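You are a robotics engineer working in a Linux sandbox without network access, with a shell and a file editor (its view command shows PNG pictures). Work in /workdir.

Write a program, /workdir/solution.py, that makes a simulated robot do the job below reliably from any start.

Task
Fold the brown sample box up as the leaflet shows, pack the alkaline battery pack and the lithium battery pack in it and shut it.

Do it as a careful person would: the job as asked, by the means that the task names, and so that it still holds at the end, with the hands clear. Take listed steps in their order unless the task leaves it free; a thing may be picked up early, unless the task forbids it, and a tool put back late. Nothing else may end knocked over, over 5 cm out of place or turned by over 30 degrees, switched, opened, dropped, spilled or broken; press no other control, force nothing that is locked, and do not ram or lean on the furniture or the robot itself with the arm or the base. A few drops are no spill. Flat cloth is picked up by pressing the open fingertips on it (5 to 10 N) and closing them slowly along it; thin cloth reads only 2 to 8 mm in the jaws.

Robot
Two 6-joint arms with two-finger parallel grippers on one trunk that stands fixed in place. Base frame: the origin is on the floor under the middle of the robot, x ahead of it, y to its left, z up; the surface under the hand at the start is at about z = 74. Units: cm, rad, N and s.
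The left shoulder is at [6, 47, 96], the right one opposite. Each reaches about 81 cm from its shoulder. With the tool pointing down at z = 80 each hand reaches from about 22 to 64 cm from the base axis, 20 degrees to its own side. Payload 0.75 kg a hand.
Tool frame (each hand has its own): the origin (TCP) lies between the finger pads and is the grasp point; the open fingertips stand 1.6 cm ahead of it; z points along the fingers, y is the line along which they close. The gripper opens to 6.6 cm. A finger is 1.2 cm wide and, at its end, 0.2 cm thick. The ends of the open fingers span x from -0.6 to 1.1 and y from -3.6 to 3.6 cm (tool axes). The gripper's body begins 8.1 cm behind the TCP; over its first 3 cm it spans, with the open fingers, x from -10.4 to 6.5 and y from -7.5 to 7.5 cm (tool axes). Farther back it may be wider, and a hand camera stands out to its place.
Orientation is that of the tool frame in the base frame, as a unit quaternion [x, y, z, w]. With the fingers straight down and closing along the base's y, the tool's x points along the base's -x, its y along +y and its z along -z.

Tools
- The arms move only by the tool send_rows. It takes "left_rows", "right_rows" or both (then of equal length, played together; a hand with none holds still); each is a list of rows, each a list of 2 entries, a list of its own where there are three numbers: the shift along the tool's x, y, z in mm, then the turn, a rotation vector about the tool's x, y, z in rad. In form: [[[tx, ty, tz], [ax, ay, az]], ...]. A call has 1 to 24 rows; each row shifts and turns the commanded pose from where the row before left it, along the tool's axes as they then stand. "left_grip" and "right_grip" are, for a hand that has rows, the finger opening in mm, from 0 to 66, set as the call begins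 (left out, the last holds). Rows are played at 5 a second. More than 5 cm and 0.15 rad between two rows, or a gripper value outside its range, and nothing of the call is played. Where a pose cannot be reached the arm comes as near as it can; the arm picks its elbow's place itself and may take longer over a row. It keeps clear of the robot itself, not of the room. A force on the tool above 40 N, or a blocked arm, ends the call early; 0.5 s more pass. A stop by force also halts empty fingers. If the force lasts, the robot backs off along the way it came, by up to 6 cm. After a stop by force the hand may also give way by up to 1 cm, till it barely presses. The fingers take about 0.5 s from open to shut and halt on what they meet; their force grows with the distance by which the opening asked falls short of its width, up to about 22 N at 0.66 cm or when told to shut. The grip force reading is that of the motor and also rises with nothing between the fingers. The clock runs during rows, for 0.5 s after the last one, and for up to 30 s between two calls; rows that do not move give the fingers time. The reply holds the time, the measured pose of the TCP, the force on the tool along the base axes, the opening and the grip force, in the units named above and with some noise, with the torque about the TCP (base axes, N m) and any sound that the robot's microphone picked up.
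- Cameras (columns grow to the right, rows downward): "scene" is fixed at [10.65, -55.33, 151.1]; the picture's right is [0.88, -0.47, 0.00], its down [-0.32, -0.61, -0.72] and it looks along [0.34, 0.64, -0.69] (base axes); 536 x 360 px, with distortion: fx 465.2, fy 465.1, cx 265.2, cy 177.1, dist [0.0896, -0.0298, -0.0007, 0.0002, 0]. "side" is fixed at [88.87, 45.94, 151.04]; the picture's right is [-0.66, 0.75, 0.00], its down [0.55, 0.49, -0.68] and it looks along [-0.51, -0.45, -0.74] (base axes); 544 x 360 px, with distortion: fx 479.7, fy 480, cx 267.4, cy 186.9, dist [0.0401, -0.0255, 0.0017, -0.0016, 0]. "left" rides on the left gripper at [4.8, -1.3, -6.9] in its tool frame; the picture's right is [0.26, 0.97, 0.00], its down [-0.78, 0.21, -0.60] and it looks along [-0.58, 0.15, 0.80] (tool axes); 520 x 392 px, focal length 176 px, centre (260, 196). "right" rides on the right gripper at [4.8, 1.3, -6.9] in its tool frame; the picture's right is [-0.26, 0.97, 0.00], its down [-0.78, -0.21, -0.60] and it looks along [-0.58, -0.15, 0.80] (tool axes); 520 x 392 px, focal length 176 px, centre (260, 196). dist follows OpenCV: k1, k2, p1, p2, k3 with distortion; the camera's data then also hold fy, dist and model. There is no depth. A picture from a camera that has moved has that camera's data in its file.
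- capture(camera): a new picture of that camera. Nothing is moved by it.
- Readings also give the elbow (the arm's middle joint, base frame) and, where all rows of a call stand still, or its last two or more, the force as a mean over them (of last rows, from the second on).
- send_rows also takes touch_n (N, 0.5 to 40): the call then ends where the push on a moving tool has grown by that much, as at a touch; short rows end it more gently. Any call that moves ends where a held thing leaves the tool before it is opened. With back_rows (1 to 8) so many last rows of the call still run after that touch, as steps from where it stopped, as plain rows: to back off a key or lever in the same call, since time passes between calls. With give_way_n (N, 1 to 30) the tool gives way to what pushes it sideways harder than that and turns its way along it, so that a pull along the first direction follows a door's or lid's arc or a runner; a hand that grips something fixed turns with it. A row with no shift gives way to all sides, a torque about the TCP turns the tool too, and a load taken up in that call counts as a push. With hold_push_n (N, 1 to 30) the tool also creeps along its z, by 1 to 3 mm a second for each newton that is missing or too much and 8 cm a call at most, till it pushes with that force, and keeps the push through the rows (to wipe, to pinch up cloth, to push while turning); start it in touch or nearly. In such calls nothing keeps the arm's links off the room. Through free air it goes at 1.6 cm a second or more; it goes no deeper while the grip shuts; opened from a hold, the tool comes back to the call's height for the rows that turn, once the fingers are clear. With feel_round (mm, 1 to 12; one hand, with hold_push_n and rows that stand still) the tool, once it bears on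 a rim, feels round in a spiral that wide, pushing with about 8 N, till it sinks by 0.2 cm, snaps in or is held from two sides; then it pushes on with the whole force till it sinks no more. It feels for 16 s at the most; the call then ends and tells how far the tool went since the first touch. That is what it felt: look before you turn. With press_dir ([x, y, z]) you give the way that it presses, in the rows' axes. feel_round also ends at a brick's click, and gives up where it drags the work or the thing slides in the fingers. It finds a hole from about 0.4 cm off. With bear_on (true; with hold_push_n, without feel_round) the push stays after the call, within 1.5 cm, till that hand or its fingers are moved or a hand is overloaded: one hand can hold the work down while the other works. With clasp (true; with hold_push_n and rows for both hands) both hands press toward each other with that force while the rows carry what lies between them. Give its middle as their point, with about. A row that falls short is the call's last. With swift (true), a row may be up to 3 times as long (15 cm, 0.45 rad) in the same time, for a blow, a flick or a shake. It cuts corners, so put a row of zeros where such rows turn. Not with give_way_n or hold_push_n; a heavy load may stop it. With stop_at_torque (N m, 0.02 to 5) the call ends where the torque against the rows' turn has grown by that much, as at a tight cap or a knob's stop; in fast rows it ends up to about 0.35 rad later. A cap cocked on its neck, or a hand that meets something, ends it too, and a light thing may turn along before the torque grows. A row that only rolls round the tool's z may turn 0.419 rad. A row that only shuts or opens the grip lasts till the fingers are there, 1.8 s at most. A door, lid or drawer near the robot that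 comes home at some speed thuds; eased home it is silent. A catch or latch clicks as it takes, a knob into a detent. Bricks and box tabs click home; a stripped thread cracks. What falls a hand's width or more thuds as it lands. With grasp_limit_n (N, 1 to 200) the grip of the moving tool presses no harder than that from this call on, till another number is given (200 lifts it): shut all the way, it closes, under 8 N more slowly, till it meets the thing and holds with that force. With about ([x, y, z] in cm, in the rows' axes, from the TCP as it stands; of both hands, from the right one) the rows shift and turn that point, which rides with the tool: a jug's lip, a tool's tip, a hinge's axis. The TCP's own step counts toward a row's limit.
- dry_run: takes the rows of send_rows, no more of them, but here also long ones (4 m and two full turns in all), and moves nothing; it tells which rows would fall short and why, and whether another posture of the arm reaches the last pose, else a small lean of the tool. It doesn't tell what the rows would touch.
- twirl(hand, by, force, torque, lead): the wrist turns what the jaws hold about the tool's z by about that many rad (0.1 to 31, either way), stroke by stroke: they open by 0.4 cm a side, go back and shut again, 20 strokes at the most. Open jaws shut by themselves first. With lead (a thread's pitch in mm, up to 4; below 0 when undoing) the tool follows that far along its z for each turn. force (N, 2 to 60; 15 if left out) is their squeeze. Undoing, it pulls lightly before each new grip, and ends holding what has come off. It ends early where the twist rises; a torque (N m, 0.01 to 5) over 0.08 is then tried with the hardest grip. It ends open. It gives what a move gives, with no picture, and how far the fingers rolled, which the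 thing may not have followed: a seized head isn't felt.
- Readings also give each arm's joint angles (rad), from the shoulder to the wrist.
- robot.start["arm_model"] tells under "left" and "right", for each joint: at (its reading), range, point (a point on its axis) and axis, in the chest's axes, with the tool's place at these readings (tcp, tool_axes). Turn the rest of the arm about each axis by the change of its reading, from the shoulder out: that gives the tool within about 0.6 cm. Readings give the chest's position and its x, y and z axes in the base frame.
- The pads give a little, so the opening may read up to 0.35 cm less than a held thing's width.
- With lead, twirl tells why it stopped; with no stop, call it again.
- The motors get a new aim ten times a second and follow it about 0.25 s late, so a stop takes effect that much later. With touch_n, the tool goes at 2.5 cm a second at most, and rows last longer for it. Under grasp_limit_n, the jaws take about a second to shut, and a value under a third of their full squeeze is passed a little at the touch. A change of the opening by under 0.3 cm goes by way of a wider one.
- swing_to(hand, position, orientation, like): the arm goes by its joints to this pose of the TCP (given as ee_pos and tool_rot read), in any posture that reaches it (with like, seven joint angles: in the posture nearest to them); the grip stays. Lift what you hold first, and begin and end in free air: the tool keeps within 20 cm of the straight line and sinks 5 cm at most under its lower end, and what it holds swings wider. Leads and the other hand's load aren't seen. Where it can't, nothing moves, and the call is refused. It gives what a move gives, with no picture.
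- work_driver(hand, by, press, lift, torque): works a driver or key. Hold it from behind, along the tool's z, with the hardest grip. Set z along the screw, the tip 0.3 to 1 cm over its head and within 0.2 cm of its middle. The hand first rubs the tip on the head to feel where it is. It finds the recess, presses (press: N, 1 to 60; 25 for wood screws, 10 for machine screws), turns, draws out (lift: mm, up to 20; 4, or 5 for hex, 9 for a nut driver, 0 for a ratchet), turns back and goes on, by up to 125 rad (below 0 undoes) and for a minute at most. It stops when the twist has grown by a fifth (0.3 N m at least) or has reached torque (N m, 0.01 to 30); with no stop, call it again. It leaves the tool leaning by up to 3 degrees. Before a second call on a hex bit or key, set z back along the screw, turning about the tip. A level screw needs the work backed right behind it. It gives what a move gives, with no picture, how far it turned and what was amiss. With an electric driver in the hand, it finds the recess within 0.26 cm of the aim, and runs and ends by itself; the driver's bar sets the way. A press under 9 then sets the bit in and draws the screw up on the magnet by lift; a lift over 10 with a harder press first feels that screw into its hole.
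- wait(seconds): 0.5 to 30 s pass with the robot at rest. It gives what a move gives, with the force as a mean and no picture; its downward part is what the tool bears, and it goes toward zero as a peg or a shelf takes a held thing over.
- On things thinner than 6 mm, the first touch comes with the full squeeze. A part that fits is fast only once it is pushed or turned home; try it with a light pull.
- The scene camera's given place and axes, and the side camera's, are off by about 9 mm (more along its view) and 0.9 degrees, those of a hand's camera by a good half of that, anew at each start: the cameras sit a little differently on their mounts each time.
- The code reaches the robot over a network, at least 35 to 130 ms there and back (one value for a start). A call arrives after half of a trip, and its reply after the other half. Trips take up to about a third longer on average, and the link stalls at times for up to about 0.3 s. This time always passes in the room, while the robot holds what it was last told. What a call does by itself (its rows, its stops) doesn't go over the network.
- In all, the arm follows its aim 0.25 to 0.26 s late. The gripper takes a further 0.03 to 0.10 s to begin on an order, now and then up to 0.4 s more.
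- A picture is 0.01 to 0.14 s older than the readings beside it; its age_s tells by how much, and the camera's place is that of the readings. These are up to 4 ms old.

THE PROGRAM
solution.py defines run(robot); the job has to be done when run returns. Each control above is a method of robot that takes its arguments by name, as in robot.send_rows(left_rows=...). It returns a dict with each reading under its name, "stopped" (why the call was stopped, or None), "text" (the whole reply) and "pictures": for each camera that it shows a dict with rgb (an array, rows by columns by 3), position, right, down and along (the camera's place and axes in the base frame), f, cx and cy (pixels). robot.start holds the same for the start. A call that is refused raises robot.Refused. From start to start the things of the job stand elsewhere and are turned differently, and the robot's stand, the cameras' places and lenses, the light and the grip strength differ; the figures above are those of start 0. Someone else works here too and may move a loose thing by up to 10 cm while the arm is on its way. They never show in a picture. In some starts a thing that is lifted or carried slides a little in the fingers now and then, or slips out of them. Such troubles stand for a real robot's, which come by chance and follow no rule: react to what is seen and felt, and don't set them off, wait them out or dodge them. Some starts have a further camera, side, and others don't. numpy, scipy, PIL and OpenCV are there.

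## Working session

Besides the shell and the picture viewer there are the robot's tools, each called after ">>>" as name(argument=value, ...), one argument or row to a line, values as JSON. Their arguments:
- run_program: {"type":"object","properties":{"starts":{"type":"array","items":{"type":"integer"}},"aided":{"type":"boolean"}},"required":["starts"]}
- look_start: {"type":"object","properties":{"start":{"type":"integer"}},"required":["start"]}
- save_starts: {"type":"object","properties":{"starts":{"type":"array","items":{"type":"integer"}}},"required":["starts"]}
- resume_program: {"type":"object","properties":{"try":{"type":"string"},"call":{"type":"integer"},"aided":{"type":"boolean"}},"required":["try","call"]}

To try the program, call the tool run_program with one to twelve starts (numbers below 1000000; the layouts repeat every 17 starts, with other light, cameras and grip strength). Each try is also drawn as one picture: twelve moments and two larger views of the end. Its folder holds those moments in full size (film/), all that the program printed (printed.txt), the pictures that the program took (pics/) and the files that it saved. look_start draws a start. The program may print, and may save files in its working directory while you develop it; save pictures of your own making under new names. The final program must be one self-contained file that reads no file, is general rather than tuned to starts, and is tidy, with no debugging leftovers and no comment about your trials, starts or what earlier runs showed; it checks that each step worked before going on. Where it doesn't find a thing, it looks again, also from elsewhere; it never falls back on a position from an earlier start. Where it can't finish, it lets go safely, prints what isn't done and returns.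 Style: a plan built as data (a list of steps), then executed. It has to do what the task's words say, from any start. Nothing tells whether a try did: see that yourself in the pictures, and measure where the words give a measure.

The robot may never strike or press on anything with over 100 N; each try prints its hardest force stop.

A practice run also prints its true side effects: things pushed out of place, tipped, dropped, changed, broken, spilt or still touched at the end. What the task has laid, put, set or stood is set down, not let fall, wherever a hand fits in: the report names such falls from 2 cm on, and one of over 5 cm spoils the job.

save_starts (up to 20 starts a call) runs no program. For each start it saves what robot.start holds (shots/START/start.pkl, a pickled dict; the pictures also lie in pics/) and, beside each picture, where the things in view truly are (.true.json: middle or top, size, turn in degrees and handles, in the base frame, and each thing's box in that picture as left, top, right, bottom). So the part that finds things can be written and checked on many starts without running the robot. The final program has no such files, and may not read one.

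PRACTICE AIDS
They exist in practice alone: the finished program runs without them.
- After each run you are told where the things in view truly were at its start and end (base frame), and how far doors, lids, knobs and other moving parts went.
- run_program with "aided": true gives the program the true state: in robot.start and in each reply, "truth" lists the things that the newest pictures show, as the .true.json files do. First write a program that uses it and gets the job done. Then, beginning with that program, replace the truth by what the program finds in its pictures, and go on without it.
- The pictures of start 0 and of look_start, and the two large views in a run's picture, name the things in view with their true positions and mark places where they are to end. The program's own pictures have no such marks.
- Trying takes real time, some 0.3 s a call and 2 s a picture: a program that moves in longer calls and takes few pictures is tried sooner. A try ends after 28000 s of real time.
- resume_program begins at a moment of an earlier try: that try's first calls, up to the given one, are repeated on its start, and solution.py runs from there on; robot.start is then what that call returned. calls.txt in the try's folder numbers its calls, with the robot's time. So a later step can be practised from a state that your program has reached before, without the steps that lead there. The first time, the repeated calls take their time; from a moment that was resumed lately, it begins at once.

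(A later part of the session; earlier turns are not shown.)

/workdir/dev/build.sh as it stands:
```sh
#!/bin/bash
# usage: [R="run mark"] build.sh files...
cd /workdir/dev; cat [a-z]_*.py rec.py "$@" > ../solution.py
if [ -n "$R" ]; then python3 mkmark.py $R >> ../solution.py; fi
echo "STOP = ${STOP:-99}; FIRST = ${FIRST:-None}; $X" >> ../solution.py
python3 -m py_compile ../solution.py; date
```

```bash
cd /workdir/dev; cat j_plan.py; cat xlib.py
```

```text
# ---------------------------------------------------------------- the job

class Job(Packing):

    def survey(self):
        """Learn how the hand cameras sit, and find the box and the packs; from other places too if need be."""
        rig, world, calibrated = self.rig, self.world, set()
        views = [rig.view(camera, rig.robot.start) for camera in (*world.fixed, *HANDS)]
        for hand in HANDS:
            rig.swing(hand, rig.tool(hand))
        for x, y in ((40, 22), (34, 14), (46, 30), (None, None)):
            calibrated |= {view.camera for view in views[-2:] if view.camera not in calibrated and calibrate_mount(world, view)}
            if (len(calibrated) == 2 or x is None) and find_box(world, views, np.radians(np.arange(0, 360, 4.0))):
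                break
            if x is None:
                raise Failed("the box is not to be seen")
            self.lookout("left", x, y)
            self.lookout("right", x, -y)
            views = self.all_views()
        self.share_out()
        self.measure_room()
        for colour in SLOT:
            place = find_pack(world, views, colour)
            if place is None:
                self.search_pack(colour)
            else:
                world.packs[colour] = place

    def make_way(self):
        """Take the right hand out of the left one's way."""
        self.lookout("right", 38, -28)

    def release(self):
        """Set down what the left hand carries, and take both hands off the box."""
        if self.rig.carrying and self.has_pack():
            self.lower(0)
            self.let_off()
        self.rig.carrying = False
        self.let_go()

    def recover(self):
        """After a move that went wrong: let go, and see where everything is now."""
        self.release()
        for hand in HANDS:
            self.rig.swing(hand, self.rig.tool(hand))
        yaws = self.world.part("box")[5] + np.radians(np.arange(-60, 61, 4.0))
        for x, y in ((40, 16), (34, 24), (46, 12)):
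            self.lookout("left", x, y)
            self.lookout("right", x, -y)
            views = self.all_views()
            if self.take_in(views[::-1], self.outcomes(MANY_SHARES), 4.0) or find_box(self.world, views, yaws):
                break
        else:
            raise Failed("the box is not to be seen")
        self.hoped, self.feared = {}, []
        for colour in () if self.lid_down() else SLOT:
            place = find_pack(self.world, views, colour)
            if place is not None and np.linalg.norm(gap(place, self.world.packs[colour])[:2]) > 2:
                self.world.packs[colour] = place
                self.world.stowed.pop(colour, None)


class Step:
    """One line of the plan: what to do, as (method, *arguments), and the check that tells that it is done.

    After an attempt that did not do it, the plan is taken up again so many steps back."""

    def __init__(self, words, action, check, attempts=4, back=0):
        self.words, self.action, self.check, self.attempts, self.back = words, action, check, attempts, back


def make_plan():
    def side(s):
        return "near" if s == NEAR else "far"

    plan = [Step("move the packs out of the way", (Job.park,), (Job.both_parked,), 7),
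            Step("draw the blank within reach", (Job.bring,), (Job.lies_at_bench,), 5)]
    plan += [Step(f"lift the {side(s)} side off the table", (Job.loosen, s), (Job.stands, 12, ("side", s)), 6) for s in (NEAR, FAR)]
    plan += [Step(f"fold the {side(s)} side up", (Job.stand_up, s), (Job.stands, 79, ("side", s)), back=back)
             for s, back in ((FAR, 1), (NEAR, 0))]
    plan += [Step(f"turn the {side(s)} {'front' if e == FRONT else 'back'} ear in", (Job.turn_ear, s, e),
                  (Job.stands, 75, ("ear", s, e))) for s, e in ((NEAR, FRONT), (NEAR, BACK), (FAR, BACK), (FAR, FRONT))]
    plan += [Step(f"set the {side(s)} side upright", (Job.square_side, s), (Job.stands, 82, ("side", s))) for s in (NEAR, FAR)]
    plan += [Step("lift the front wall off the table", (Job.lever_up, FRONT), (Job.stands, 12, "front")),
             Step("fold the front wall up", (Job.raise_front,), (Job.front_raised,), back=1),
             Step("crease the front wall's top", (Job.crimp_top,), (Job.stands, 45, "top", "inner")),
             Step("fold the front wall up again", (Job.set_front,), (Job.stands, 40, "front"), back=2),
             Step("roll the inner wall over the ears till its tabs click", (Job.lock_front,), (Job.front_locked,), back=6),
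             Step("lift the lid off the table", (Job.lever_up, BACK), (Job.lid_lifted,)),
             Step("fold the back wall up with the lid", (Job.raise_back,), (Job.stands, 30, "back", "lid"), back=1),
             Step("press the front wall's roll down square", (Job.press_roll,), (Job.roll_seated,), back=3)]
    plan += [Step(f"fold the {side(s)} wing in", (Job.twist_wing, s), (Job.stands, 82, ("wing", s))) for s in (NEAR, FAR)]
    plan += [Step("fold the flap", (Job.crimp_flap,), (Job.stands, 48, "flap")),
             Step("pack the alkaline battery pack", (Job.pack_in, ALKALINE), (Job.packed, ALKALINE), 6),
             Step("pack the lithium battery pack", (Job.pack_in, LITHIUM), (Job.packed, LITHIUM), 6),
             Step("shut the lid and tuck its flap in", (Job.shut,), (Job.lid_down,), back=5),
             Step("press the lid home", (Job.shut_tight,), (Job.lid_home,), 4, back=1)]
    return plan


def execute(job, plan, todo):
    """Work through the plan; todo always lists the steps that are still to be done."""
    attempts, index = [0] * len(plan), 0
    while index < len(plan):
        step, todo[:] = plan[index], [step.words for step in plan[index:]]
        job.attempt = attempts[index]
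        if step.check[0](job, *step.check[1:]):
            index += 1
            continue
        if attempts[index] == step.attempts:
            raise Failed(f"{step.attempts} attempts were in vain")
        attempts[index] += 1
        try:
            step.action[0](job, *step.action[1:])
        except Failed as trouble:
            print(f"{step.words}: {trouble}")
            job.recover()
        if not step.check[0](job, *step.check[1:]):
            index -= step.back
    todo.clear()


def run(robot):
    job, plan = Job(Rig(robot)), make_plan()
    todo = [step.words for step in plan]
    try:
        job.survey()
        job.make_way()
        execute(job, plan, todo)
        print("The box is folded, packed and shut.")
    except Failed as trouble:
        print(f"Stopped: {trouble}. Not done: {'; '.join(todo)}.")
        try:
            job.release()
        except Failed as trouble:
            print(f"The hands could not be taken clear: {trouble}.")
def mkstance(d):
    a = Stance(EX); a.__dict__.update(d); return a
_view = Rig.view
def _numbered(s, camera, reply=None):
    v = _view(s, camera, reply); v.call = len(s.robot.log) - 1; return v
Rig.view = _numbered
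_Job = Job
class Job(_Job):
    """logging job; with truth and SHADOW, large errors of sight are logged and put right"""
    def restore(s, st):
        rig, r = s.rig, s.rig.robot
        rig.world.x, rig.world.cov, rig.world.packs = st['x'], st['cov'], st['packs']; r.base = st['call']; r.truth = dict(st['truth'], **r.truth)
        for h in HANDS: rig.arms[h].__dict__.update(st[h])
        s.share_out(); s.room = st['room']; s.holding = {h: (mkstance(a), p) for h, (a, p) in st['holding'].items()}
    def mark(s, index):
        r = s.rig.robot; st = dict(r.start); st['pictures'] = {c: {k: v for k, v in p.items() if k != 'rgb'} for c, p in st['pictures'].items()}
        d = {'start': st, 'x': s.world.x.copy(), 'cov': s.world.cov.copy(), 'packs': dict(s.world.packs), 'call': r.base + len(r.log) - 1, 'truth': dict(r.truth), 'holding': {h: (dict(a.__dict__), p) for h, (a, p) in s.holding.items()}, 'room': s.room, 'done': index, 'stowed': dict(s.world.stowed)}
        for h in HANDS: d[h] = {k: np.copy(v) for k, v in s.rig.arms[h].__dict__.items() if isinstance(v, np.ndarray)}
        r.notes['mark', str(d['call'])] = d
    def take_in(s, views, outcomes=({},), doubt=1.0, spread=9.0):
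        r, w = s.rig.robot, s.world; prior = (w.x.copy(), w.cov.copy(), dict(w.packs))
        ok = _Job.take_in(s, views, outcomes, doubt, spread)
        r.notes['see', len(r.log) - 1] = dict(prior=prior, views=[(v.call, v.camera) for v in views], outcomes=outcomes, doubt=doubt, spread=spread, x=w.x.copy(), ok=ok, truth=r.hinges(), box=r.truth.get(''), step=s.words)
        A, T = w.angles(), r.hinges(); b = w.part('box')
        if T:
            t = true_box(r.truth); bad = {h: A[h] - T[h] for h in T if abs(A[h] - T[h]) > 4}
            say('   %s%s %.1f %.1f %.1f' % ('check' if len(outcomes) > 1 else 'look', '' if ok else ' UNSEEN', b[0] - t[0], b[1] - t[1], (np.degrees(b[5] - t[2]) + 180) % 360 - 180), 'err[%s]' % brief(bad), r.state())
            if SHADOW:
                for h, e in bad.items():
                    if abs(e) > 12 and r.when.get(h, -9) >= views[-1].call - 1: say('   BAD', short(h)); w.expect(h, T[h], 3)
        else: say('   %s%s %.1f %.1f %.1f #%d t%.0f |' % ('check' if len(outcomes) > 1 else 'look', '' if ok else ' UNSEEN', b[0], b[1], np.degrees(b[5]), r.base + len(r.log) - 1, r.clock), brief(A))
        return ok
    def tell_pack(s, what, colour):
        r = s.rig.robot; p = s.world.packs[colour]; t = r.truth.get({'red': 'alkaline', 'blue': 'lithium'}[colour] + ' battery pack'); yaw = np.degrees(np.arctan2(p[1, 0], p[0, 0]))
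        r.notes['pack', len(r.log) - 1] = dict(x=s.world.x.copy(), colour=colour, place=p, what=what)
        say('   %s %s %.1f %.1f %.1f %.0f tilt %.0f w %.2f' % (what, colour, *p[:3, 3], yaw, np.degrees(np.arccos(min(p[2, 2], 1))), s.rig.widths['left']), t and (t['centre'], t['yaw'], t['tilt']), '#%d' % (r.base + len(r.log) - 1))
    def see_pack(s, colour):
        ok = _Job.see_pack(s, colour); s.tell_pack('see' if ok else 'UNSEEN', colour); return ok
    def carry(s, colour, *p):
        _Job.carry(s, colour, *p); s.tell_pack('carry', colour)
    def follow(s, hand, *aims, **kw):
        _Job.follow(s, hand, *aims, **kw)
        if not kw.get('free') and not aims[-1].by_joints and any(a.press.any() for a in aims): s.tell(hand, aims)
    def braced(s, hand, *aims):
        _Job.braced(s, hand, *aims); s.tell(hand, aims)
    def tell(s, hand, aims):
        B = s.world.box(); tip = lambda t: apply(inverse(B) @ t, [PAD_X, 0, TIP_Z]); a = aims[-1]
        say(' ', hand[0], '%.1f %.1f %.1f e %.1f %.1f %.1f F %.0f %.0f %.0f' % (*tip(a.tool), *(tip(s.rig.tool(hand)) - tip(a.tool)), *(B[:3, :3].T @ s.rig.reply[hand + '_ft_force'])), s.rig.robot.state())
    words = 'survey'
def run(robot):
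    robot = Rec(robot); first = 0
    try:
        if RESUME:
            st = pickle.loads(base64.b64decode(RESUME)); robot.start = dict(st['start'], **{k: v for k, v in robot.start.items() if k != 'pictures'})
            job = Job(Rig(robot)); job.restore(st); first = FIRST if FIRST is not None else st['done']; job.world.stowed = st.get('stowed', {})
        else:
            job = Job(Rig(robot)); job.survey(); say('room', job.room, job.world.part('box'), robot.state()); job.make_way()
        plan = make_plan()
        for i, step in enumerate(plan):
            def action(job, f=step.action, i=i, step=step):
                job.mark(i); job.words = step.words; say('STEP', i, step.words, 'attempt', job.attempt, robot.state()); f[0](job, *f[1:]); robot.save()
            def check(job, f=step.check, i=i):
                global_first[0] = global_first[0] if i < global_first[0] else 0
                return i < global_first[0] or i >= STOP or f[0](job, *f[1:])
            step.action, step.check = (action,), (check,)
        global_first = [first]; todo = []
        try: execute(job, plan, todo); print('DONE', robot.state())
        except Failed as e: print('STOPPED', e, todo[:1]); job.release()
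        job.mark(STOP); job.all_views()
    except Exception: say(traceback.format_exc()); builtins.print(traceback.format_exc()[-120:])
    finally: robot.save()
```

```bash
cd /workdir/dev; mkdir -p old/v7; cp [a-z]_*.py old/v7/; X="SHADOW = False" ./build.sh xlib.py; tail -2 ../solution.py
```

```text
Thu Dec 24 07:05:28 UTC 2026
    finally: robot.save()
STOP = 99; FIRST = None; SHADOW = False
```

>>> run_program(
  starts=[85,90,95,99,100,101,87,79,80,81,88,86],
  aided=true,
)

```text
start 85: the program ran to its end; ended at 1138 s after 541 calls; force stops 0; side effects: none; picture: runs/058_start85/film.png
truly, at the start (base frame, cm): brown sample box middle [48.7, -0.5, 74.1], turned -163.0 degrees; alkaline battery pack middle [38.2, 23.4, 74.9], turned -89.0 degrees; brown sample box inside top [48.7, -0.7, 74.3], turned -163.0 degrees; lithium battery pack middle [55.3, 24.1, 74.9], turned -143.0 degrees; brown sample box right side middle [39.1, -3.4, 74.1], turned to 0.0 degrees (shut 90.0, open 0.0); brown sample box right front ear middle [36.3, 5.8, 74.1], turned to 0.0 degrees (shut 90.0, open 0.0); brown sample box right back ear middle [41.9, -12.5, 74.1], turned to 0.0 degrees (shut 90.0, open 0.0); brown sample box inner wall middle [44.7, 12.7, 74.1], turned to 0.0 degrees (shut 90.0, open 0.0); brown sample box wall top middle [45.3, 10.7, 74.1], turned to 0.0 degrees (shut 90.0, open 0.0); brown sample box front wall middle [45.9, 8.6, 74.1], turned to -0.0 degrees (shut 90.0, open 0.0); brown sample box back wall middle [51.4, -9.7, 74.1], turned to -0.0 degrees (shut 90.0, open 0.0); brown sample box right lid wing middle [45.4, -21.2, 74.1], turned to 0.0 degrees (shut 90.0, open 0.0); brown sample box left front ear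 middle [55.5, 11.5, 74.1], turned to 0.0 degrees (shut 90.0, open 0.0); brown sample box lid middle [54.1, -18.3, 74.1], turned to -0.0 degrees (shut 90.0, open 0.0); brown sample box left side middle [58.3, 2.4, 74.1], turned to 0.0 degrees (shut 90.0, open 0.0)
truly, at the end (base frame, cm): brown sample box inside top [37.4, 0.5, 74.3], turned -179.0 degrees; brown sample box wall top middle [37.3, 8.1, 77.8], turned to 92.2 degrees (shut 90.0, open 0.0); brown sample box front wall middle [37.3, 8.4, 76.0], turned to 89.2 degrees (shut 90.0, open 0.0); brown sample box inner wall middle [37.3, 7.7, 76.0], turned to 86.7 degrees (shut 90.0, open 0.0); brown sample box lid flap middle [37.3, 7.3, 75.7], turned to 85.7 degrees (shut 90.0, open 0.0); brown sample box back wall middle [37.6, -7.0, 76.0], turned to 88.5 degrees (shut 90.0, open 0.0); brown sample box lid middle [37.4, 0.1, 77.5], turned to 94.2 degrees (shut 90.0, open 0.0); brown sample box left side middle [45.6, 0.9, 76.0], turned to 89.4 degrees (shut 90.0, open 0.0); brown sample box left lid wing middle [45.2, 0.5, 76.1], turned to 88.7 degrees (shut 90.0, open 0.0); brown sample box right side middle [29.3, 0.5, 76.0], turned to 90.3 degrees (shut 90.0, open 0.0); brown sample box right lid wing middle [29.7, 0.1, 76.1], turned to 87.5 degrees (shut 90.0, open 0.0); box leaflet middle [74.0, 5.9, 87.3], turned -91.0 degrees
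truly, parts that move: brown sample box right side turns from 90 (shut) to 0 (open) degrees: 0 at the start, 0 to 158.2 on the way, 90.3 at the end; brown sample box right front ear turns from 90 (shut) to 0 (open) degrees: 0 at the start, -70.8 to 153.1 on the way, 89.5 at the end; brown sample box right back ear turns from 90 (shut) to 0 (open) degrees: 0 at the start, -70.8 to 154.9 on the way, 90.1 at the end; brown sample box inner wall turns from 90 (shut) to 0 (open) degrees: 0 at the start, 0 to 111.9 on the way, 86.7 at the end; brown sample box wall top turns from 90 (shut) to 0 (open) degrees: 0 at the start, 0 to 98.6 on the way, 92.2 at the end; brown sample box front wall turns from 90 (shut) to 0 (open) degrees: -0 at the start, -0.2 to 90.8 on the way, 89.2 at the end; brown sample box back wall turns from 90 (shut) to 0 (open) degrees: -0 at the start, -0.9 to 90.7 on the way, 88.5 at the end; brown sample box right lid wing turns from 90 (shut) to 0 (open) degrees: 0 at the start, 0 to 148.4 on the way, 87.5 at the end
DONE #537 t1132 37.4 0.7 -179 | F:89 T:92 I:87 B:88 L:94 P:86 s+:90 w+:88 e++:90 e+-:90 s-:89 w-:89 e-+:89 e--:89

start 90: the program ran to its end; ended at 1268 s after 589 calls; force stops 1, the hardest at 40 N; side effects: none; picture: runs/058_start90/film.png
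truly, at the start (base frame, cm): brown sample box middle [33.8, -14.9, 74.1], turned 1.0 degrees; alkaline battery pack middle [31.4, 23.9, 74.9], turned -98.0 degrees; brown sample box inside top [33.8, -14.7, 74.3], turned 1.0 degrees; lithium battery pack middle [45.2, 20.2, 74.9], turned -84.0 degrees; brown sample box left side middle [23.7, -15.0, 74.1], turned to 0.0 degrees (shut 90.0, open 0.0); brown sample box front wall middle [33.9, -24.4, 74.1], turned to -0.0 degrees (shut 90.0, open 0.0); brown sample box back wall middle [33.6, -5.4, 74.1], turned to -0.0 degrees (shut 90.0, open 0.0); brown sample box lid flap middle [33.4, 12.2, 74.1], turned to 0.0 degrees (shut 90.0, open 0.0); brown sample box right side middle [43.8, -14.8, 74.1], turned to 0.0 degrees (shut 90.0, open 0.0); brown sample box wall top middle [33.9, -26.6, 74.1], turned to 0.0 degrees (shut 90.0, open 0.0); brown sample box left front ear middle [23.9, -24.6, 74.1], turned to 0.0 degrees (shut 90.0, open 0.0); brown sample box left back ear middle [23.6, -5.6, 74.1], turned to 0.0 degrees (shut 90.0, open 0.0); brown sample box inner wall middle [33.9, -28.8, 74.1], turned to 0.0 degrees (shut 90.0, open 0.0); brown sample box right front ear middle [43.9, -24.4, 74.1], turned to 0.0 degrees (shut 90.0, open 0.0); brown sample box right back ear middle [43.6, -5.3, 74.1], turned to 0.0 degrees (shut 90.0, open 0.0); brown sample box lid middle [33.5, 3.6, 74.1], turned to -0.0 degrees (shut 90.0, open 0.0)
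truly, at the end (base frame, cm): brown sample box inside top [37.1, -2.2, 74.3], turned 0.0 degrees; brown sample box wall top middle [37.1, -9.7, 77.8], turned to 94.4 degrees (shut 90.0, open 0.0); brown sample box front wall middle [37.1, -10.1, 76.0], turned to 89.2 degrees (shut 90.0, open 0.0); brown sample box inner wall middle [37.1, -9.3, 76.0], turned to 84.5 degrees (shut 90.0, open 0.0); brown sample box lid flap middle [37.1, -8.9, 75.8], turned to 83.1 degrees (shut 90.0, open 0.0); brown sample box back wall middle [37.1, 5.4, 76.0], turned to 86.4 degrees (shut 90.0, open 0.0); brown sample box lid middle [37.1, -1.6, 77.5], turned to 96.1 degrees (shut 90.0, open 0.0); brown sample box right side middle [45.2, -2.4, 76.0], turned to 90.7 degrees (shut 90.0, open 0.0); brown sample box left side middle [28.9, -2.4, 76.0], turned to 89.6 degrees (shut 90.0, open 0.0); brown sample box right lid wing middle [44.8, -1.8, 76.1], turned to 88.5 degrees (shut 90.0, open 0.0); brown sample box left lid wing middle [29.3, -1.8, 76.1], turned to 87.7 degrees (shut 90.0, open 0.0); box leaflet middle [64.9, -12.3, 87.3], turned -91.0 degrees; yellow t-shirt middle [56.5, 36.9, 75.1], its own corners (two of the hem, then the upper outer ends) [[68.5, 39.3, 75.3], [68.3, 32.8, 74.9], [59.7, 29.9, 74.9], [59.8, 44.2, 75.1]], the middle of its top edge [69.0, 37.2, 74.8], 27% lying open
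truly, parts that move: brown sample box left side turns from 90 (shut) to 0 (open) degrees: 0 at the start, 0 to 151.3 on the way, 89.6 at the end; brown sample box front wall turns from 90 (shut) to 0 (open) degrees: -0 at the start, -0.1 to 90.7 on the way, 89.2 at the end; brown sample box back wall turns from 90 (shut) to 0 (open) degrees: -0 at the start, -0.2 to 90.7 on the way, 86.4 at the end; brown sample box lid flap turns from 90 (shut) to 0 (open) degrees: 0 at the start, -33.2 to 109.8 on the way, 83.1 at the end; brown sample box right side turns from 90 (shut) to 0 (open) degrees: 0 at the start, 0 to 159 on the way, 90.7 at the end; brown sample box wall top turns from 90 (shut) to 0 (open) degrees: 0 at the start, 0 to 95.4 on the way, 94.4 at the end; brown sample box left front ear turns from 90 (shut) to 0 (open) degrees: 0 at the start, -47.5 to 153.8 on the way, 89.5 at the end; brown sample box left back ear turns from 90 (shut) to 0 (open) degrees: 0 at the start, -47.4 to 150.7 on the way, 89.2 at the end
roll the inner wall over the ears till its tabs click: a move was stopped: stopped in row 2 (right hand): the force on the tool passed its limit at 40
DONE #585 t1263 37.1 -2.4 0 | F:89 T:94 I:84 B:86 L:96 P:83 s+:91 w+:88 e++:91 e+-:90 s-:90 w-:88 e-+:89 e--:90

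start 95: the program ran to its end; ended at 1263 s after 595 calls; force stops 0; side effects: none; picture: runs/058_start95/film.png
truly, at the start (base frame, cm): brown sample box middle [47.3, -8.8, 74.1], turned 168.0 degrees; alkaline battery pack middle [44.6, 17.8, 74.9], turned 105.0 degrees; brown sample box inside top [47.2, -9.0, 74.3], turned 168.0 degrees; lithium battery pack middle [58.3, 11.2, 74.9], turned -176.0 degrees; brown sample box right front ear middle [39.5, 2.7, 74.1], turned to 0.0 degrees (shut 90.0, open 0.0); brown sample box right back ear middle [35.6, -16.0, 74.1], turned to 0.0 degrees (shut 90.0, open 0.0); brown sample box right side middle [37.5, -6.7, 74.1], turned to 0.0 degrees (shut 90.0, open 0.0); brown sample box inner wall middle [50.1, 4.8, 74.1], turned to 0.0 degrees (shut 90.0, open 0.0); brown sample box wall top middle [49.7, 2.7, 74.1], turned to 0.0 degrees (shut 90.0, open 0.0); brown sample box right lid wing middle [34.5, -25.3, 74.1], turned to 0.0 degrees (shut 90.0, open 0.0); brown sample box back wall middle [45.3, -18.1, 74.1], turned to -0.0 degrees (shut 90.0, open 0.0); brown sample box front wall middle [49.2, 0.5, 74.1], turned to -0.0 degrees (shut 90.0, open 0.0); brown sample box lid middle [43.5, -26.9, 74.1], turned to -0.0 degrees (shut 90.0, open 0.0); brown sample box left back ear middle [55.1, -20.1, 74.1], turned to 0.0 degrees (shut 90.0, open 0.0); brown sample box left side middle [57.1, -10.8, 74.1], turned to 0.0 degrees (shut 90.0, open 0.0); brown sample box left front ear middle [59.0, -1.4, 74.1], turned to 0.0 degrees (shut 90.0, open 0.0)
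truly, at the end (base frame, cm): brown sample box inside top [36.9, 2.0, 74.3], turned -178.0 degrees; brown sample box wall top middle [36.6, 9.5, 77.8], turned to 92.8 degrees (shut 90.0, open 0.0); brown sample box front wall middle [36.6, 9.8, 76.0], turned to 89.2 degrees (shut 90.0, open 0.0); brown sample box inner wall middle [36.6, 9.1, 76.0], turned to 86.1 degrees (shut 90.0, open 0.0); brown sample box back wall middle [37.2, -5.6, 76.0], turned to 87.5 degrees (shut 90.0, open 0.0); brown sample box lid flap middle [36.6, 8.7, 75.7], turned to 84.3 degrees (shut 90.0, open 0.0); brown sample box lid middle [36.9, 1.5, 77.5], turned to 95.1 degrees (shut 90.0, open 0.0); brown sample box right side middle [28.7, 1.8, 76.0], turned to 89.5 degrees (shut 90.0, open 0.0); brown sample box left side middle [45.1, 2.5, 76.0], turned to 89.5 degrees (shut 90.0, open 0.0); brown sample box right lid wing middle [29.2, 1.4, 76.1], turned to 87.8 degrees (shut 90.0, open 0.0); brown sample box left lid wing middle [44.7, 2.0, 76.1], turned to 87.0 degrees (shut 90.0, open 0.0); box leaflet middle [73.1, -19.1, 87.3], turned -91.0 degrees; yellow t-shirt middle [66.5, 32.0, 75.1], its own corners (two of the hem, then the upper outer ends) [[78.5, 34.4, 75.3], [78.3, 27.8, 74.9], [69.7, 25.0, 74.9], [69.8, 39.2, 75.1]], the middle of its top edge [79.0, 32.2, 74.8], 27% lying open
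truly, parts that move: brown sample box right front ear turns from 90 (shut) to 0 (open) degrees: 0 at the start, -68.7 to 159.1 on the way, 89.4 at the end; brown sample box right back ear turns from 90 (shut) to 0 (open) degrees: 0 at the start, -68.7 to 152 on the way, 89.3 at the end; brown sample box right side turns from 90 (shut) to 0 (open) degrees: 0 at the start, 0 to 157.5 on the way, 89.5 at the end; brown sample box inner wall turns from 90 (shut) to 0 (open) degrees: 0 at the start, -0.9 to 108.9 on the way, 86.1 at the end; brown sample box wall top turns from 90 (shut) to 0 (open) degrees: 0 at the start, 0 to 98.3 on the way, 92.8 at the end; brown sample box right lid wing turns from 90 (shut) to 0 (open) degrees: 0 at the start, -0.2 to 149.1 on the way, 87.8 at the end; brown sample box back wall turns from 90 (shut) to 0 (open) degrees: -0 at the start, -0.1 to 90.7 on the way, 87.5 at the end; brown sample box front wall turns from 90 (shut) to 0 (open) degrees: -0 at the start, -0.1 to 90.8 on the way, 89.2 at the end
pack the lithium battery pack: the fingers have missed the blue pack
DONE #591 t1259 36.9 2.2 -178 | F:89 T:93 I:86 B:88 L:95 P:84 s+:90 w+:88 e++:89 e+-:89 s-:90 w-:87 e-+:89 e--:89

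start 99: the program ran to its end; ended at 1177 s after 564 calls; force stops 0; side effects: none; picture: runs/058_start99/film.png
truly, at the start (base frame, cm): brown sample box middle [43.9, -6.1, 74.1], turned -163.0 degrees; alkaline battery pack middle [42.9, 31.2, 74.9], turned -132.0 degrees; brown sample box inside top [43.9, -6.2, 74.3], turned -163.0 degrees; lithium battery pack middle [38.2, 16.3, 74.9], turned -77.0 degrees; brown sample box right front ear middle [31.5, 0.1, 74.1], turned to 0.0 degrees (shut 90.0, open 0.0); brown sample box right side middle [34.3, -9.1, 74.1], turned to 0.0 degrees (shut 90.0, open 0.0); brown sample box front wall middle [41.0, 3.0, 74.1], turned to -0.0 degrees (shut 90.0, open 0.0); brown sample box wall top middle [40.4, 5.1, 74.1], turned to 0.0 degrees (shut 90.0, open 0.0); brown sample box inner wall middle [39.7, 7.2, 74.1], turned to 0.0 degrees (shut 90.0, open 0.0); brown sample box right back ear middle [37.2, -18.1, 74.1], turned to 0.0 degrees (shut 90.0, open 0.0); brown sample box back wall middle [46.7, -15.2, 74.1], turned to -0.0 degrees (shut 90.0, open 0.0); brown sample box left front ear middle [50.5, 6.1, 74.1], turned to 0.0 degrees (shut 90.0, open 0.0); brown sample box left side middle [53.4, -3.1, 74.1], turned to 0.0 degrees (shut 90.0, open 0.0); brown sample box right lid wing middle [40.9, -26.7, 74.1], turned to 0.0 degrees (shut 90.0, open 0.0); brown sample box left back ear middle [56.2, -12.1, 74.1], turned to 0.0 degrees (shut 90.0, open 0.0); brown sample box lid middle [49.4, -23.7, 74.1], turned to -0.0 degrees (shut 90.0, open 0.0)
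truly, at the end (base frame, cm): brown sample box inside top [37.3, 4.0, 74.3], turned -179.0 degrees; brown sample box wall top middle [37.2, 11.5, 77.8], turned to 91.3 degrees (shut 90.0, open 0.0); brown sample box front wall middle [37.2, 11.9, 76.0], turned to 89.2 degrees (shut 90.0, open 0.0); brown sample box inner wall middle [37.2, 11.2, 76.0], turned to 87.6 degrees (shut 90.0, open 0.0); brown sample box lid flap middle [37.2, 10.8, 75.7], turned to 85.9 degrees (shut 90.0, open 0.0); brown sample box back wall middle [37.5, -3.5, 76.0], turned to 88.7 degrees (shut 90.0, open 0.0); brown sample box lid middle [37.3, 3.6, 77.5], turned to 94.0 degrees (shut 90.0, open 0.0); brown sample box left side middle [45.5, 4.4, 76.0], turned to 89.3 degrees (shut 90.0, open 0.0); brown sample box left lid wing middle [45.1, 4.0, 76.1], turned to 88.8 degrees (shut 90.0, open 0.0); brown sample box right side middle [29.2, 4.0, 76.0], turned to 89.8 degrees (shut 90.0, open 0.0); brown sample box right lid wing middle [29.6, 3.6, 76.1], turned to 88.2 degrees (shut 90.0, open 0.0); box leaflet middle [73.1, -13.4, 87.3], turned -92.0 degrees; yellow t-shirt middle [66.5, 41.9, 75.1], its own corners (two of the hem, then the upper outer ends) [[78.5, 44.3, 75.3], [78.3, 37.8, 74.9], [69.7, 34.9, 74.9], [69.8, 49.2, 75.1]], the middle of its top edge [79.0, 42.2, 74.8], 27% lying open
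truly, parts that move: brown sample box right front ear turns from 90 (shut) to 0 (open) degrees: 0 at the start, -61.3 to 153.1 on the way, 89.5 at the end; brown sample box right side turns from 90 (shut) to 0 (open) degrees: 0 at the start, 0 to 155.2 on the way, 89.8 at the end; brown sample box front wall turns from 90 (shut) to 0 (open) degrees: -0 at the start, -0.1 to 90.9 on the way, 89.2 at the end; brown sample box wall top turns from 90 (shut) to 0 (open) degrees: 0 at the start, 0 to 98.6 on the way, 91.3 at the end; brown sample box inner wall turns from 90 (shut) to 0 (open) degrees: 0 at the start, 0 to 108.2 on the way, 87.6 at the end; brown sample box right back ear turns from 90 (shut) to 0 (open) degrees: 0 at the start, -61.3 to 153.5 on the way, 89.4 at the end; brown sample box back wall turns from 90 (shut) to 0 (open) degrees: -0 at the start, -0.9 to 90.7 on the way, 88.7 at the end; brown sample box left front ear turns from 90 (shut) to 0 (open) degrees: 0 at the start, -52.5 to 153.6 on the way, 89.4 at the end
DONE #560 t1170 37.3 4.2 -179 | F:89 T:91 I:88 B:89 L:94 P:86 s+:90 w+:88 e++:89 e+-:90 s-:89 w-:89 e-+:89 e--:89

start 100: the program ran to its end; ended at 1237 s after 583 calls; force stops 1, the hardest at 40 N; side effects: none; picture: runs/058_start100/film.png
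truly, at the start (base frame, cm): brown sample box middle [38.3, -17.6, 74.1], turned 148.0 degrees; alkaline battery pack middle [33.0, 15.2, 74.9], turned 9.0 degrees; brown sample box inside top [38.2, -17.7, 74.3], turned 148.0 degrees; lithium battery pack middle [49.3, 1.0, 74.9], turned 5.0 degrees; brown sample box back wall middle [33.2, -25.7, 74.1], turned to -0.0 degrees (shut 90.0, open 0.0); brown sample box left side middle [46.8, -22.9, 74.1], turned to 0.0 degrees (shut 90.0, open 0.0); brown sample box left back ear middle [41.7, -30.9, 74.1], turned to 0.0 degrees (shut 90.0, open 0.0); brown sample box right side middle [29.8, -12.3, 74.1], turned to 0.0 degrees (shut 90.0, open 0.0); brown sample box right back ear middle [24.8, -20.3, 74.1], turned to 0.0 degrees (shut 90.0, open 0.0); brown sample box front wall middle [43.3, -9.5, 74.1], turned to -0.0 degrees (shut 90.0, open 0.0); brown sample box lid middle [28.4, -33.3, 74.1], turned to -0.0 degrees (shut 90.0, open 0.0); brown sample box wall top middle [44.5, -7.7, 74.1], turned to 0.0 degrees (shut 90.0, open 0.0); brown sample box left front ear middle [51.8, -14.8, 74.1], turned to 0.0 degrees (shut 90.0, open 0.0); brown sample box left lid wing middle [36.0, -38.3, 74.1], turned to 0.0 degrees (shut 90.0, open 0.0); brown sample box right front ear middle [34.9, -4.2, 74.1], turned to 0.0 degrees (shut 90.0, open 0.0); brown sample box right lid wing middle [20.6, -28.7, 74.1], turned to 0.0 degrees (shut 90.0, open 0.0)
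truly, at the end (base frame, cm): brown sample box inside top [37.5, 0.8, 74.3], turned -176.0 degrees; brown sample box wall top middle [37.0, 8.3, 77.8], turned to 92.7 degrees (shut 90.0, open 0.0); brown sample box front wall middle [37.0, 8.6, 76.0], turned to 89.2 degrees (shut 90.0, open 0.0); brown sample box inner wall middle [37.0, 7.9, 76.0], turned to 86.2 degrees (shut 90.0, open 0.0); brown sample box back wall middle [38.0, -6.7, 76.0], turned to 88.0 degrees (shut 90.0, open 0.0); brown sample box lid flap middle [37.0, 7.5, 75.8], turned to 84.9 degrees (shut 90.0, open 0.0); brown sample box lid middle [37.5, 0.3, 77.5], turned to 94.7 degrees (shut 90.0, open 0.0); brown sample box left side middle [45.6, 1.5, 76.0], turned to 89.4 degrees (shut 90.0, open 0.0); brown sample box left lid wing middle [45.2, 1.0, 76.1], turned to 88.3 degrees (shut 90.0, open 0.0); brown sample box right side middle [29.3, 0.4, 76.0], turned to 89.4 degrees (shut 90.0, open 0.0); brown sample box right lid wing middle [29.8, 0.0, 76.1], turned to 87.0 degrees (shut 90.0, open 0.0); box leaflet middle [65.2, -27.2, 87.3], turned -94.0 degrees; yellow t-shirt middle [55.9, 28.9, 75.1], its own corners (two of the hem, then the upper outer ends) [[68.0, 27.4, 75.3], [65.7, 21.2, 74.9], [56.6, 21.2, 74.9], [61.3, 34.8, 75.1]], the middle of its top edge [67.8, 25.2, 74.9], 27% lying open
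truly, parts that move: brown sample box back wall turns from 90 (shut) to 0 (open) degrees: -0 at the start, -0.1 to 90.7 on the way, 88 at the end; brown sample box left side turns from 90 (shut) to 0 (open) degrees: 0 at the start, 0 to 144.8 on the way, 89.4 at the end; brown sample box left back ear turns from 90 (shut) to 0 (open) degrees: 0 at the start, -24.5 to 152.3 on the way, 89.3 at the end; brown sample box right side turns from 90 (shut) to 0 (open) degrees: 0 at the start, 0 to 152.2 on the way, 89.4 at the end; brown sample box right back ear turns from 90 (shut) to 0 (open) degrees: 0 at the start, -50.3 to 159.1 on the way, 89.3 at the end; brown sample box front wall turns from 90 (shut) to 0 (open) degrees: -0 at the start, -0.1 to 90.9 on the way, 89.2 at the end; brown sample box lid turns from 90 (shut) to 0 (open) degrees: -0 at the start, -15.2 to 94.7 on the way, 94.7 at the end; brown sample box wall top turns from 90 (shut) to 0 (open) degrees: 0 at the start, 0 to 98.7 on the way, 92.7 at the end
turn the near back ear in: a move was stopped: stopped in row 5 (left hand): the force on the tool passed its limit at 40 N (the readings are from aft
DONE #579 t1231 37.5 1.0 -176 | F:89 T:93 I:86 B:88 L:95 P:85 s+:89 w+:87 e++:89 e+-:89 s-:89 w-:88 e-+:89 e--:89

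start 101: the program ran to its end; ended at 1231 s after 567 calls; force stops 0; side effects: none; picture: runs/058_start101/film.png
truly, at the start (base frame, cm): brown sample box middle [29.9, -16.1, 74.1], turned -156.0 degrees; alkaline battery pack middle [30.7, 16.3, 74.9], turned 172.0 degrees; brown sample box inside top [30.0, -16.2, 74.3], turned -156.0 degrees; lithium battery pack middle [50.9, 7.9, 74.9], turned 136.0 degrees; brown sample box left front ear middle [35.2, -3.3, 74.1], turned to 0.0 degrees (shut 90.0, open 0.0); brown sample box inner wall middle [24.3, -3.4, 74.1], turned to 0.0 degrees (shut 90.0, open 0.0); brown sample box back wall middle [33.8, -24.8, 74.1], turned to -0.0 degrees (shut 90.0, open 0.0); brown sample box wall top middle [25.2, -5.4, 74.1], turned to 0.0 degrees (shut 90.0, open 0.0); brown sample box left side middle [39.1, -12.0, 74.1], turned to 0.0 degrees (shut 90.0, open 0.0); brown sample box front wall middle [26.0, -7.4, 74.1], turned to -0.0 degrees (shut 90.0, open 0.0); brown sample box right side middle [20.7, -20.1, 74.1], turned to 0.0 degrees (shut 90.0, open 0.0); brown sample box left back ear middle [42.9, -20.7, 74.1], turned to 0.0 degrees (shut 90.0, open 0.0); brown sample box right back ear middle [24.6, -28.8, 74.1], turned to 0.0 degrees (shut 90.0, open 0.0); brown sample box lid middle [37.4, -33.0, 74.1], turned to -0.0 degrees (shut 90.0, open 0.0); box leaflet middle [59.6, -20.6, 87.3], turned -91.0 degrees; brown sample box left lid wing middle [45.8, -29.6, 74.1], turned to 0.0 degrees (shut 90.0, open 0.0)
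truly, at the end (base frame, cm): brown sample box inside top [37.5, 2.8, 74.3], turned -177.0 degrees; brown sample box wall top middle [37.1, 10.4, 77.8], turned to 92.7 degrees (shut 90.0, open 0.0); brown sample box front wall middle [37.1, 10.7, 76.0], turned to 89.2 degrees (shut 90.0, open 0.0); brown sample box inner wall middle [37.1, 10.0, 76.0], turned to 86.2 degrees (shut 90.0, open 0.0); brown sample box lid flap middle [37.2, 9.5, 75.7], turned to 83.4 degrees (shut 90.0, open 0.0); brown sample box back wall middle [37.8, -4.7, 76.0], turned to 86.8 degrees (shut 90.0, open 0.0); brown sample box lid middle [37.5, 2.3, 77.5], turned to 95.8 degrees (shut 90.0, open 0.0); brown sample box left side middle [45.6, 3.4, 76.0], turned to 89.6 degrees (shut 90.0, open 0.0); brown sample box left lid wing middle [45.2, 2.9, 76.1], turned to 88.3 degrees (shut 90.0, open 0.0); brown sample box right side middle [29.3, 2.6, 76.0], turned to 90.2 degrees (shut 90.0, open 0.0); brown sample box right lid wing middle [29.7, 2.1, 76.1], turned to 87.8 degrees (shut 90.0, open 0.0); box leaflet middle [63.2, -19.0, 87.3], turned -89.0 degrees; yellow t-shirt middle [51.5, 32.0, 75.1], its own corners (two of the hem, then the upper outer ends) [[63.5, 34.3, 75.3], [63.3, 27.8, 74.9], [54.7, 24.9, 74.9], [54.8, 39.2, 75.1]], the middle of its top edge [64.0, 32.2, 74.8], 27% lying open; vacuum head leaflet middle [82.3, -17.9, 87.3], turned -89.0 degrees
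truly, parts that move: brown sample box left front ear turns from 90 (shut) to 0 (open) degrees: 0 at the start, -26.9 to 159.8 on the way, 89.4 at the end; brown sample box inner wall turns from 90 (shut) to 0 (open) degrees: 0 at the start, 0 to 108.5 on the way, 86.2 at the end; brown sample box back wall turns from 90 (shut) to 0 (open) degrees: -0 at the start, -0.7 to 90.7 on the way, 86.8 at the end; brown sample box wall top turns from 90 (shut) to 0 (open) degrees: 0 at the start, 0 to 98.4 on the way, 92.7 at the end; brown sample box left side turns from 90 (shut) to 0 (open) degrees: 0 at the start, -0.8 to 145.6 on the way, 89.6 at the end; brown sample box front wall turns from 90 (shut) to 0 (open) degrees: -0 at the start, -0.1 to 90.8 on the way, 89.2 at the end; brown sample box right side turns from 90 (shut) to 0 (open) degrees: 0 at the start, 0 to 155.4 on the way, 90.2 at the end; brown sample box left back ear turns from 90 (shut) to 0 (open) degrees: 0 at the start, -26.8 to 151.3 on the way, 89.2 at the end
DONE #563 t1225 37.5 3.0 -177 | F:89 T:93 I:86 B:87 L:96 P:83 s+:90 w+:88 e++:91 e+-:90 s-:90 w-:88 e-+:89 e--:89

start 87: the program ran to its end; ended at 1290 s after 609 calls; force stops 0; side effects: none; picture: runs/058_start87/film.png
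truly, at the start (base frame, cm): brown sample box middle [42.9, -11.7, 74.1], turned 178.0 degrees; alkaline battery pack middle [36.4, 9.3, 74.9], turned -173.0 degrees; brown sample box inside top [42.9, -11.9, 74.3], turned 178.0 degrees; lithium battery pack middle [54.0, 10.8, 74.9], turned 22.0 degrees; brown sample box right side middle [32.9, -11.3, 74.1], turned to 0.0 degrees (shut 90.0, open 0.0); brown sample box right back ear middle [32.5, -20.7, 74.1], turned to 0.0 degrees (shut 90.0, open 0.0); brown sample box back wall middle [42.5, -21.2, 74.1], turned to -0.0 degrees (shut 90.0, open 0.0); brown sample box right front ear middle [33.3, -1.7, 74.1], turned to 0.0 degrees (shut 90.0, open 0.0); brown sample box right lid wing middle [33.0, -30.1, 74.1], turned to 0.0 degrees (shut 90.0, open 0.0); brown sample box front wall middle [43.3, -2.2, 74.1], turned to -0.0 degrees (shut 90.0, open 0.0); brown sample box lid middle [42.1, -30.2, 74.1], turned to -0.0 degrees (shut 90.0, open 0.0); brown sample box wall top middle [43.4, 0.0, 74.1], turned to 0.0 degrees (shut 90.0, open 0.0); brown sample box inner wall middle [43.5, 2.1, 74.1], turned to 0.0 degrees (shut 90.0, open 0.0); brown sample box left side middle [52.9, -12.1, 74.1], turned to 0.0 degrees (shut 90.0, open 0.0); brown sample box left back ear middle [52.5, -21.6, 74.1], turned to 0.0 degrees (shut 90.0, open 0.0); box leaflet middle [64.2, -18.7, 87.3], turned -94.0 degrees
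truly, at the end (base frame, cm): brown sample box middle [37.6, 2.3, 74.1], turned -180.0 degrees; brown sample box inside top [37.6, 2.1, 74.3], turned -180.0 degrees; brown sample box wall top middle [37.6, 9.6, 77.8], turned to 92.7 degrees (shut 90.0, open 0.0); brown sample box back wall middle [37.7, -5.5, 76.0], turned to 87.1 degrees (shut 90.0, open 0.0); brown sample box front wall middle [37.6, 9.9, 76.0], turned to 89.2 degrees (shut 90.0, open 0.0); brown sample box inner wall middle [37.6, 9.2, 76.0], turned to 86.3 degrees (shut 90.0, open 0.0); brown sample box lid flap middle [37.6, 8.8, 75.8], turned to 83.8 degrees (shut 90.0, open 0.0); brown sample box lid middle [37.6, 1.6, 77.5], turned to 95.6 degrees (shut 90.0, open 0.0); brown sample box left lid wing middle [45.4, 1.8, 76.1], turned to 88.0 degrees (shut 90.0, open 0.0); brown sample box right lid wing middle [29.9, 1.7, 76.1], turned to 88.8 degrees (shut 90.0, open 0.0); brown sample box right side middle [29.5, 2.2, 76.0], turned to 89.9 degrees (shut 90.0, open 0.0); brown sample box left side middle [45.8, 2.3, 76.0], turned to 89.5 degrees (shut 90.0, open 0.0); box leaflet middle [64.2, -18.7, 87.3], turned -94.0 degrees; yellow t-shirt middle [56.0, 32.9, 75.1], its own corners (two of the hem, then the upper outer ends) [[68.2, 33.2, 75.3], [66.8, 26.7, 74.9], [57.8, 25.4, 74.9], [60.5, 39.5, 75.1]], the middle of its top edge [68.3, 30.9, 74.9], 27% lying open
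truly, parts that move: brown sample box right side turns from 90 (shut) to 0 (open) degrees: 0 at the start, 0 to 157.4 on the way, 89.9 at the end; brown sample box right back ear turns from 90 (shut) to 0 (open) degrees: 0 at the start, -68.3 to 153.5 on the way, 89.6 at the end; brown sample box back wall turns from 90 (shut) to 0 (open) degrees: -0 at the start, -0.1 to 90.7 on the way, 87.1 at the end; brown sample box right front ear turns from 90 (shut) to 0 (open) degrees: 0 at the start, -68.3 to 155.7 on the way, 89.5 at the end; brown sample box right lid wing turns from 90 (shut) to 0 (open) degrees: 0 at the start, 0 to 151 on the way, 88.8 at the end; brown sample box front wall turns from 90 (shut) to 0 (open) degrees: -0 at the start, -0.1 to 90.9 on the way, 89.2 at the end; brown sample box lid turns from 90 (shut) to 0 (open) degrees: -0 at the start, -9.6 to 95.6 on the way, 95.6 at the end; brown sample box wall top turns from 90 (shut) to 0 (open) degrees: 0 at the start, 0 to 104.3 on the way, 92.7 at the end
DONE #605 t1284 37.6 2.3 -180 | F:89 T:93 I:86 B:87 L:96 P:84 s+:90 w+:89 e++:90 e+-:90 s-:90 w-:88 e-+:89 e--:89

start 79: the program ran to its end; ended at 1180 s after 561 calls; force stops 0; side effects: none; picture: runs/058_start79/film.png
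truly, at the start (base frame, cm): brown sample box middle [41.4, -7.9, 74.1], turned 146.0 degrees; alkaline battery pack middle [35.6, 21.5, 74.9], turned 10.0 degrees; brown sample box inside top [41.3, -8.1, 74.3], turned 146.0 degrees; lithium battery pack middle [47.3, 12.8, 74.9], turned -179.0 degrees; brown sample box back wall middle [36.0, -15.8, 74.1], turned to -0.0 degrees (shut 90.0, open 0.0); brown sample box left back ear middle [44.3, -21.4, 74.1], turned to 0.0 degrees (shut 90.0, open 0.0); brown sample box lid middle [30.9, -23.2, 74.1], turned to -0.0 degrees (shut 90.0, open 0.0); brown sample box left lid wing middle [38.3, -28.5, 74.1], turned to 0.0 degrees (shut 90.0, open 0.0); brown sample box left side middle [49.7, -13.6, 74.1], turned to 0.0 degrees (shut 90.0, open 0.0); brown sample box right back ear middle [27.9, -10.1, 74.1], turned to 0.0 degrees (shut 90.0, open 0.0); brown sample box right lid wing middle [23.3, -18.3, 74.1], turned to 0.0 degrees (shut 90.0, open 0.0); brown sample box right side middle [33.2, -2.2, 74.1], turned to 0.0 degrees (shut 90.0, open 0.0); brown sample box lid flap middle [26.1, -30.2, 74.1], turned to 0.0 degrees (shut 90.0, open 0.0); brown sample box front wall middle [46.8, -0.1, 74.1], turned to -0.0 degrees (shut 90.0, open 0.0); brown sample box left front ear middle [55.1, -5.7, 74.1], turned to 0.0 degrees (shut 90.0, open 0.0); brown sample box wall top middle [48.1, 1.7, 74.1], turned to 0.0 degrees (shut 90.0, open 0.0)
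truly, at the end (base frame, cm): brown sample box middle [37.5, 1.7, 74.1], turned 179.0 degrees; brown sample box inside top [37.5, 1.5, 74.3], turned 179.0 degrees; brown sample box wall top middle [37.6, 9.0, 77.8], turned to 91.5 degrees (shut 90.0, open 0.0); brown sample box front wall middle [37.6, 9.4, 76.0], turned to 89.2 degrees (shut 90.0, open 0.0); brown sample box inner wall middle [37.6, 8.6, 76.0], turned to 87.5 degrees (shut 90.0, open 0.0); brown sample box lid flap middle [37.6, 8.2, 75.8], turned to 83.3 degrees (shut 90.0, open 0.0); brown sample box back wall middle [37.3, -6.1, 76.0], turned to 86.5 degrees (shut 90.0, open 0.0); brown sample box lid middle [37.5, 0.9, 77.5], turned to 95.8 degrees (shut 90.0, open 0.0); brown sample box right side middle [29.3, 1.8, 76.0], turned to 90.1 degrees (shut 90.0, open 0.0); brown sample box left side middle [45.6, 1.5, 76.0], turned to 89.5 degrees (shut 90.0, open 0.0); brown sample box left lid wing middle [45.2, 1.0, 76.1], turned to 88.1 degrees (shut 90.0, open 0.0); brown sample box right lid wing middle [29.7, 1.3, 76.1], turned to 88.1 degrees (shut 90.0, open 0.0); box leaflet middle [68.7, -13.1, 87.3], turned -88.0 degrees; yellow t-shirt middle [61.5, 36.9, 75.1], its own corners (two of the hem, then the upper outer ends) [[73.5, 39.3, 75.3], [73.3, 32.8, 74.9], [64.7, 29.9, 74.9], [64.8, 44.2, 75.1]], the middle of its top edge [74.0, 37.2, 74.8], 27% lying open
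truly, parts that move: brown sample box back wall turns from 90 (shut) to 0 (open) degrees: -0 at the start, -0.1 to 90.9 on the way, 86.5 at the end; brown sample box left back ear turns from 90 (shut) to 0 (open) degrees: 0 at the start, -30.4 to 162.7 on the way, 89.6 at the end; brown sample box lid turns from 90 (shut) to 0 (open) degrees: -0 at the start, -9.2 to 95.8 on the way, 95.8 at the end; brown sample box left lid wing turns from 90 (shut) to 0 (open) degrees: 0 at the start, 0 to 149.5 on the way, 88.1 at the end; brown sample box left side turns from 90 (shut) to 0 (open) degrees: 0 at the start, -0.1 to 147.1 on the way, 89.5 at the end; brown sample box right back ear turns from 90 (shut) to 0 (open) degrees: 0 at the start, -64.7 to 155.4 on the way, 90.8 at the end; brown sample box right lid wing turns from 90 (shut) to 0 (open) degrees: 0 at the start, 0 to 149.6 on the way, 88.1 at the end; brown sample box right side turns from 90 (shut) to 0 (open) degrees: 0 at the start, 0 to 156.3 on the way, 90.1 at the end
DONE #557 t1175 37.5 1.7 179 | F:89 T:92 I:88 B:86 L:96 P:83 s+:90 w+:88 e++:91 e+-:90 s-:90 w-:88 e-+:90 e--:89

start 80: the program ran to its end; ended at 1130 s after 540 calls; force stops 0; side effects: none; picture: runs/058_start80/film.png
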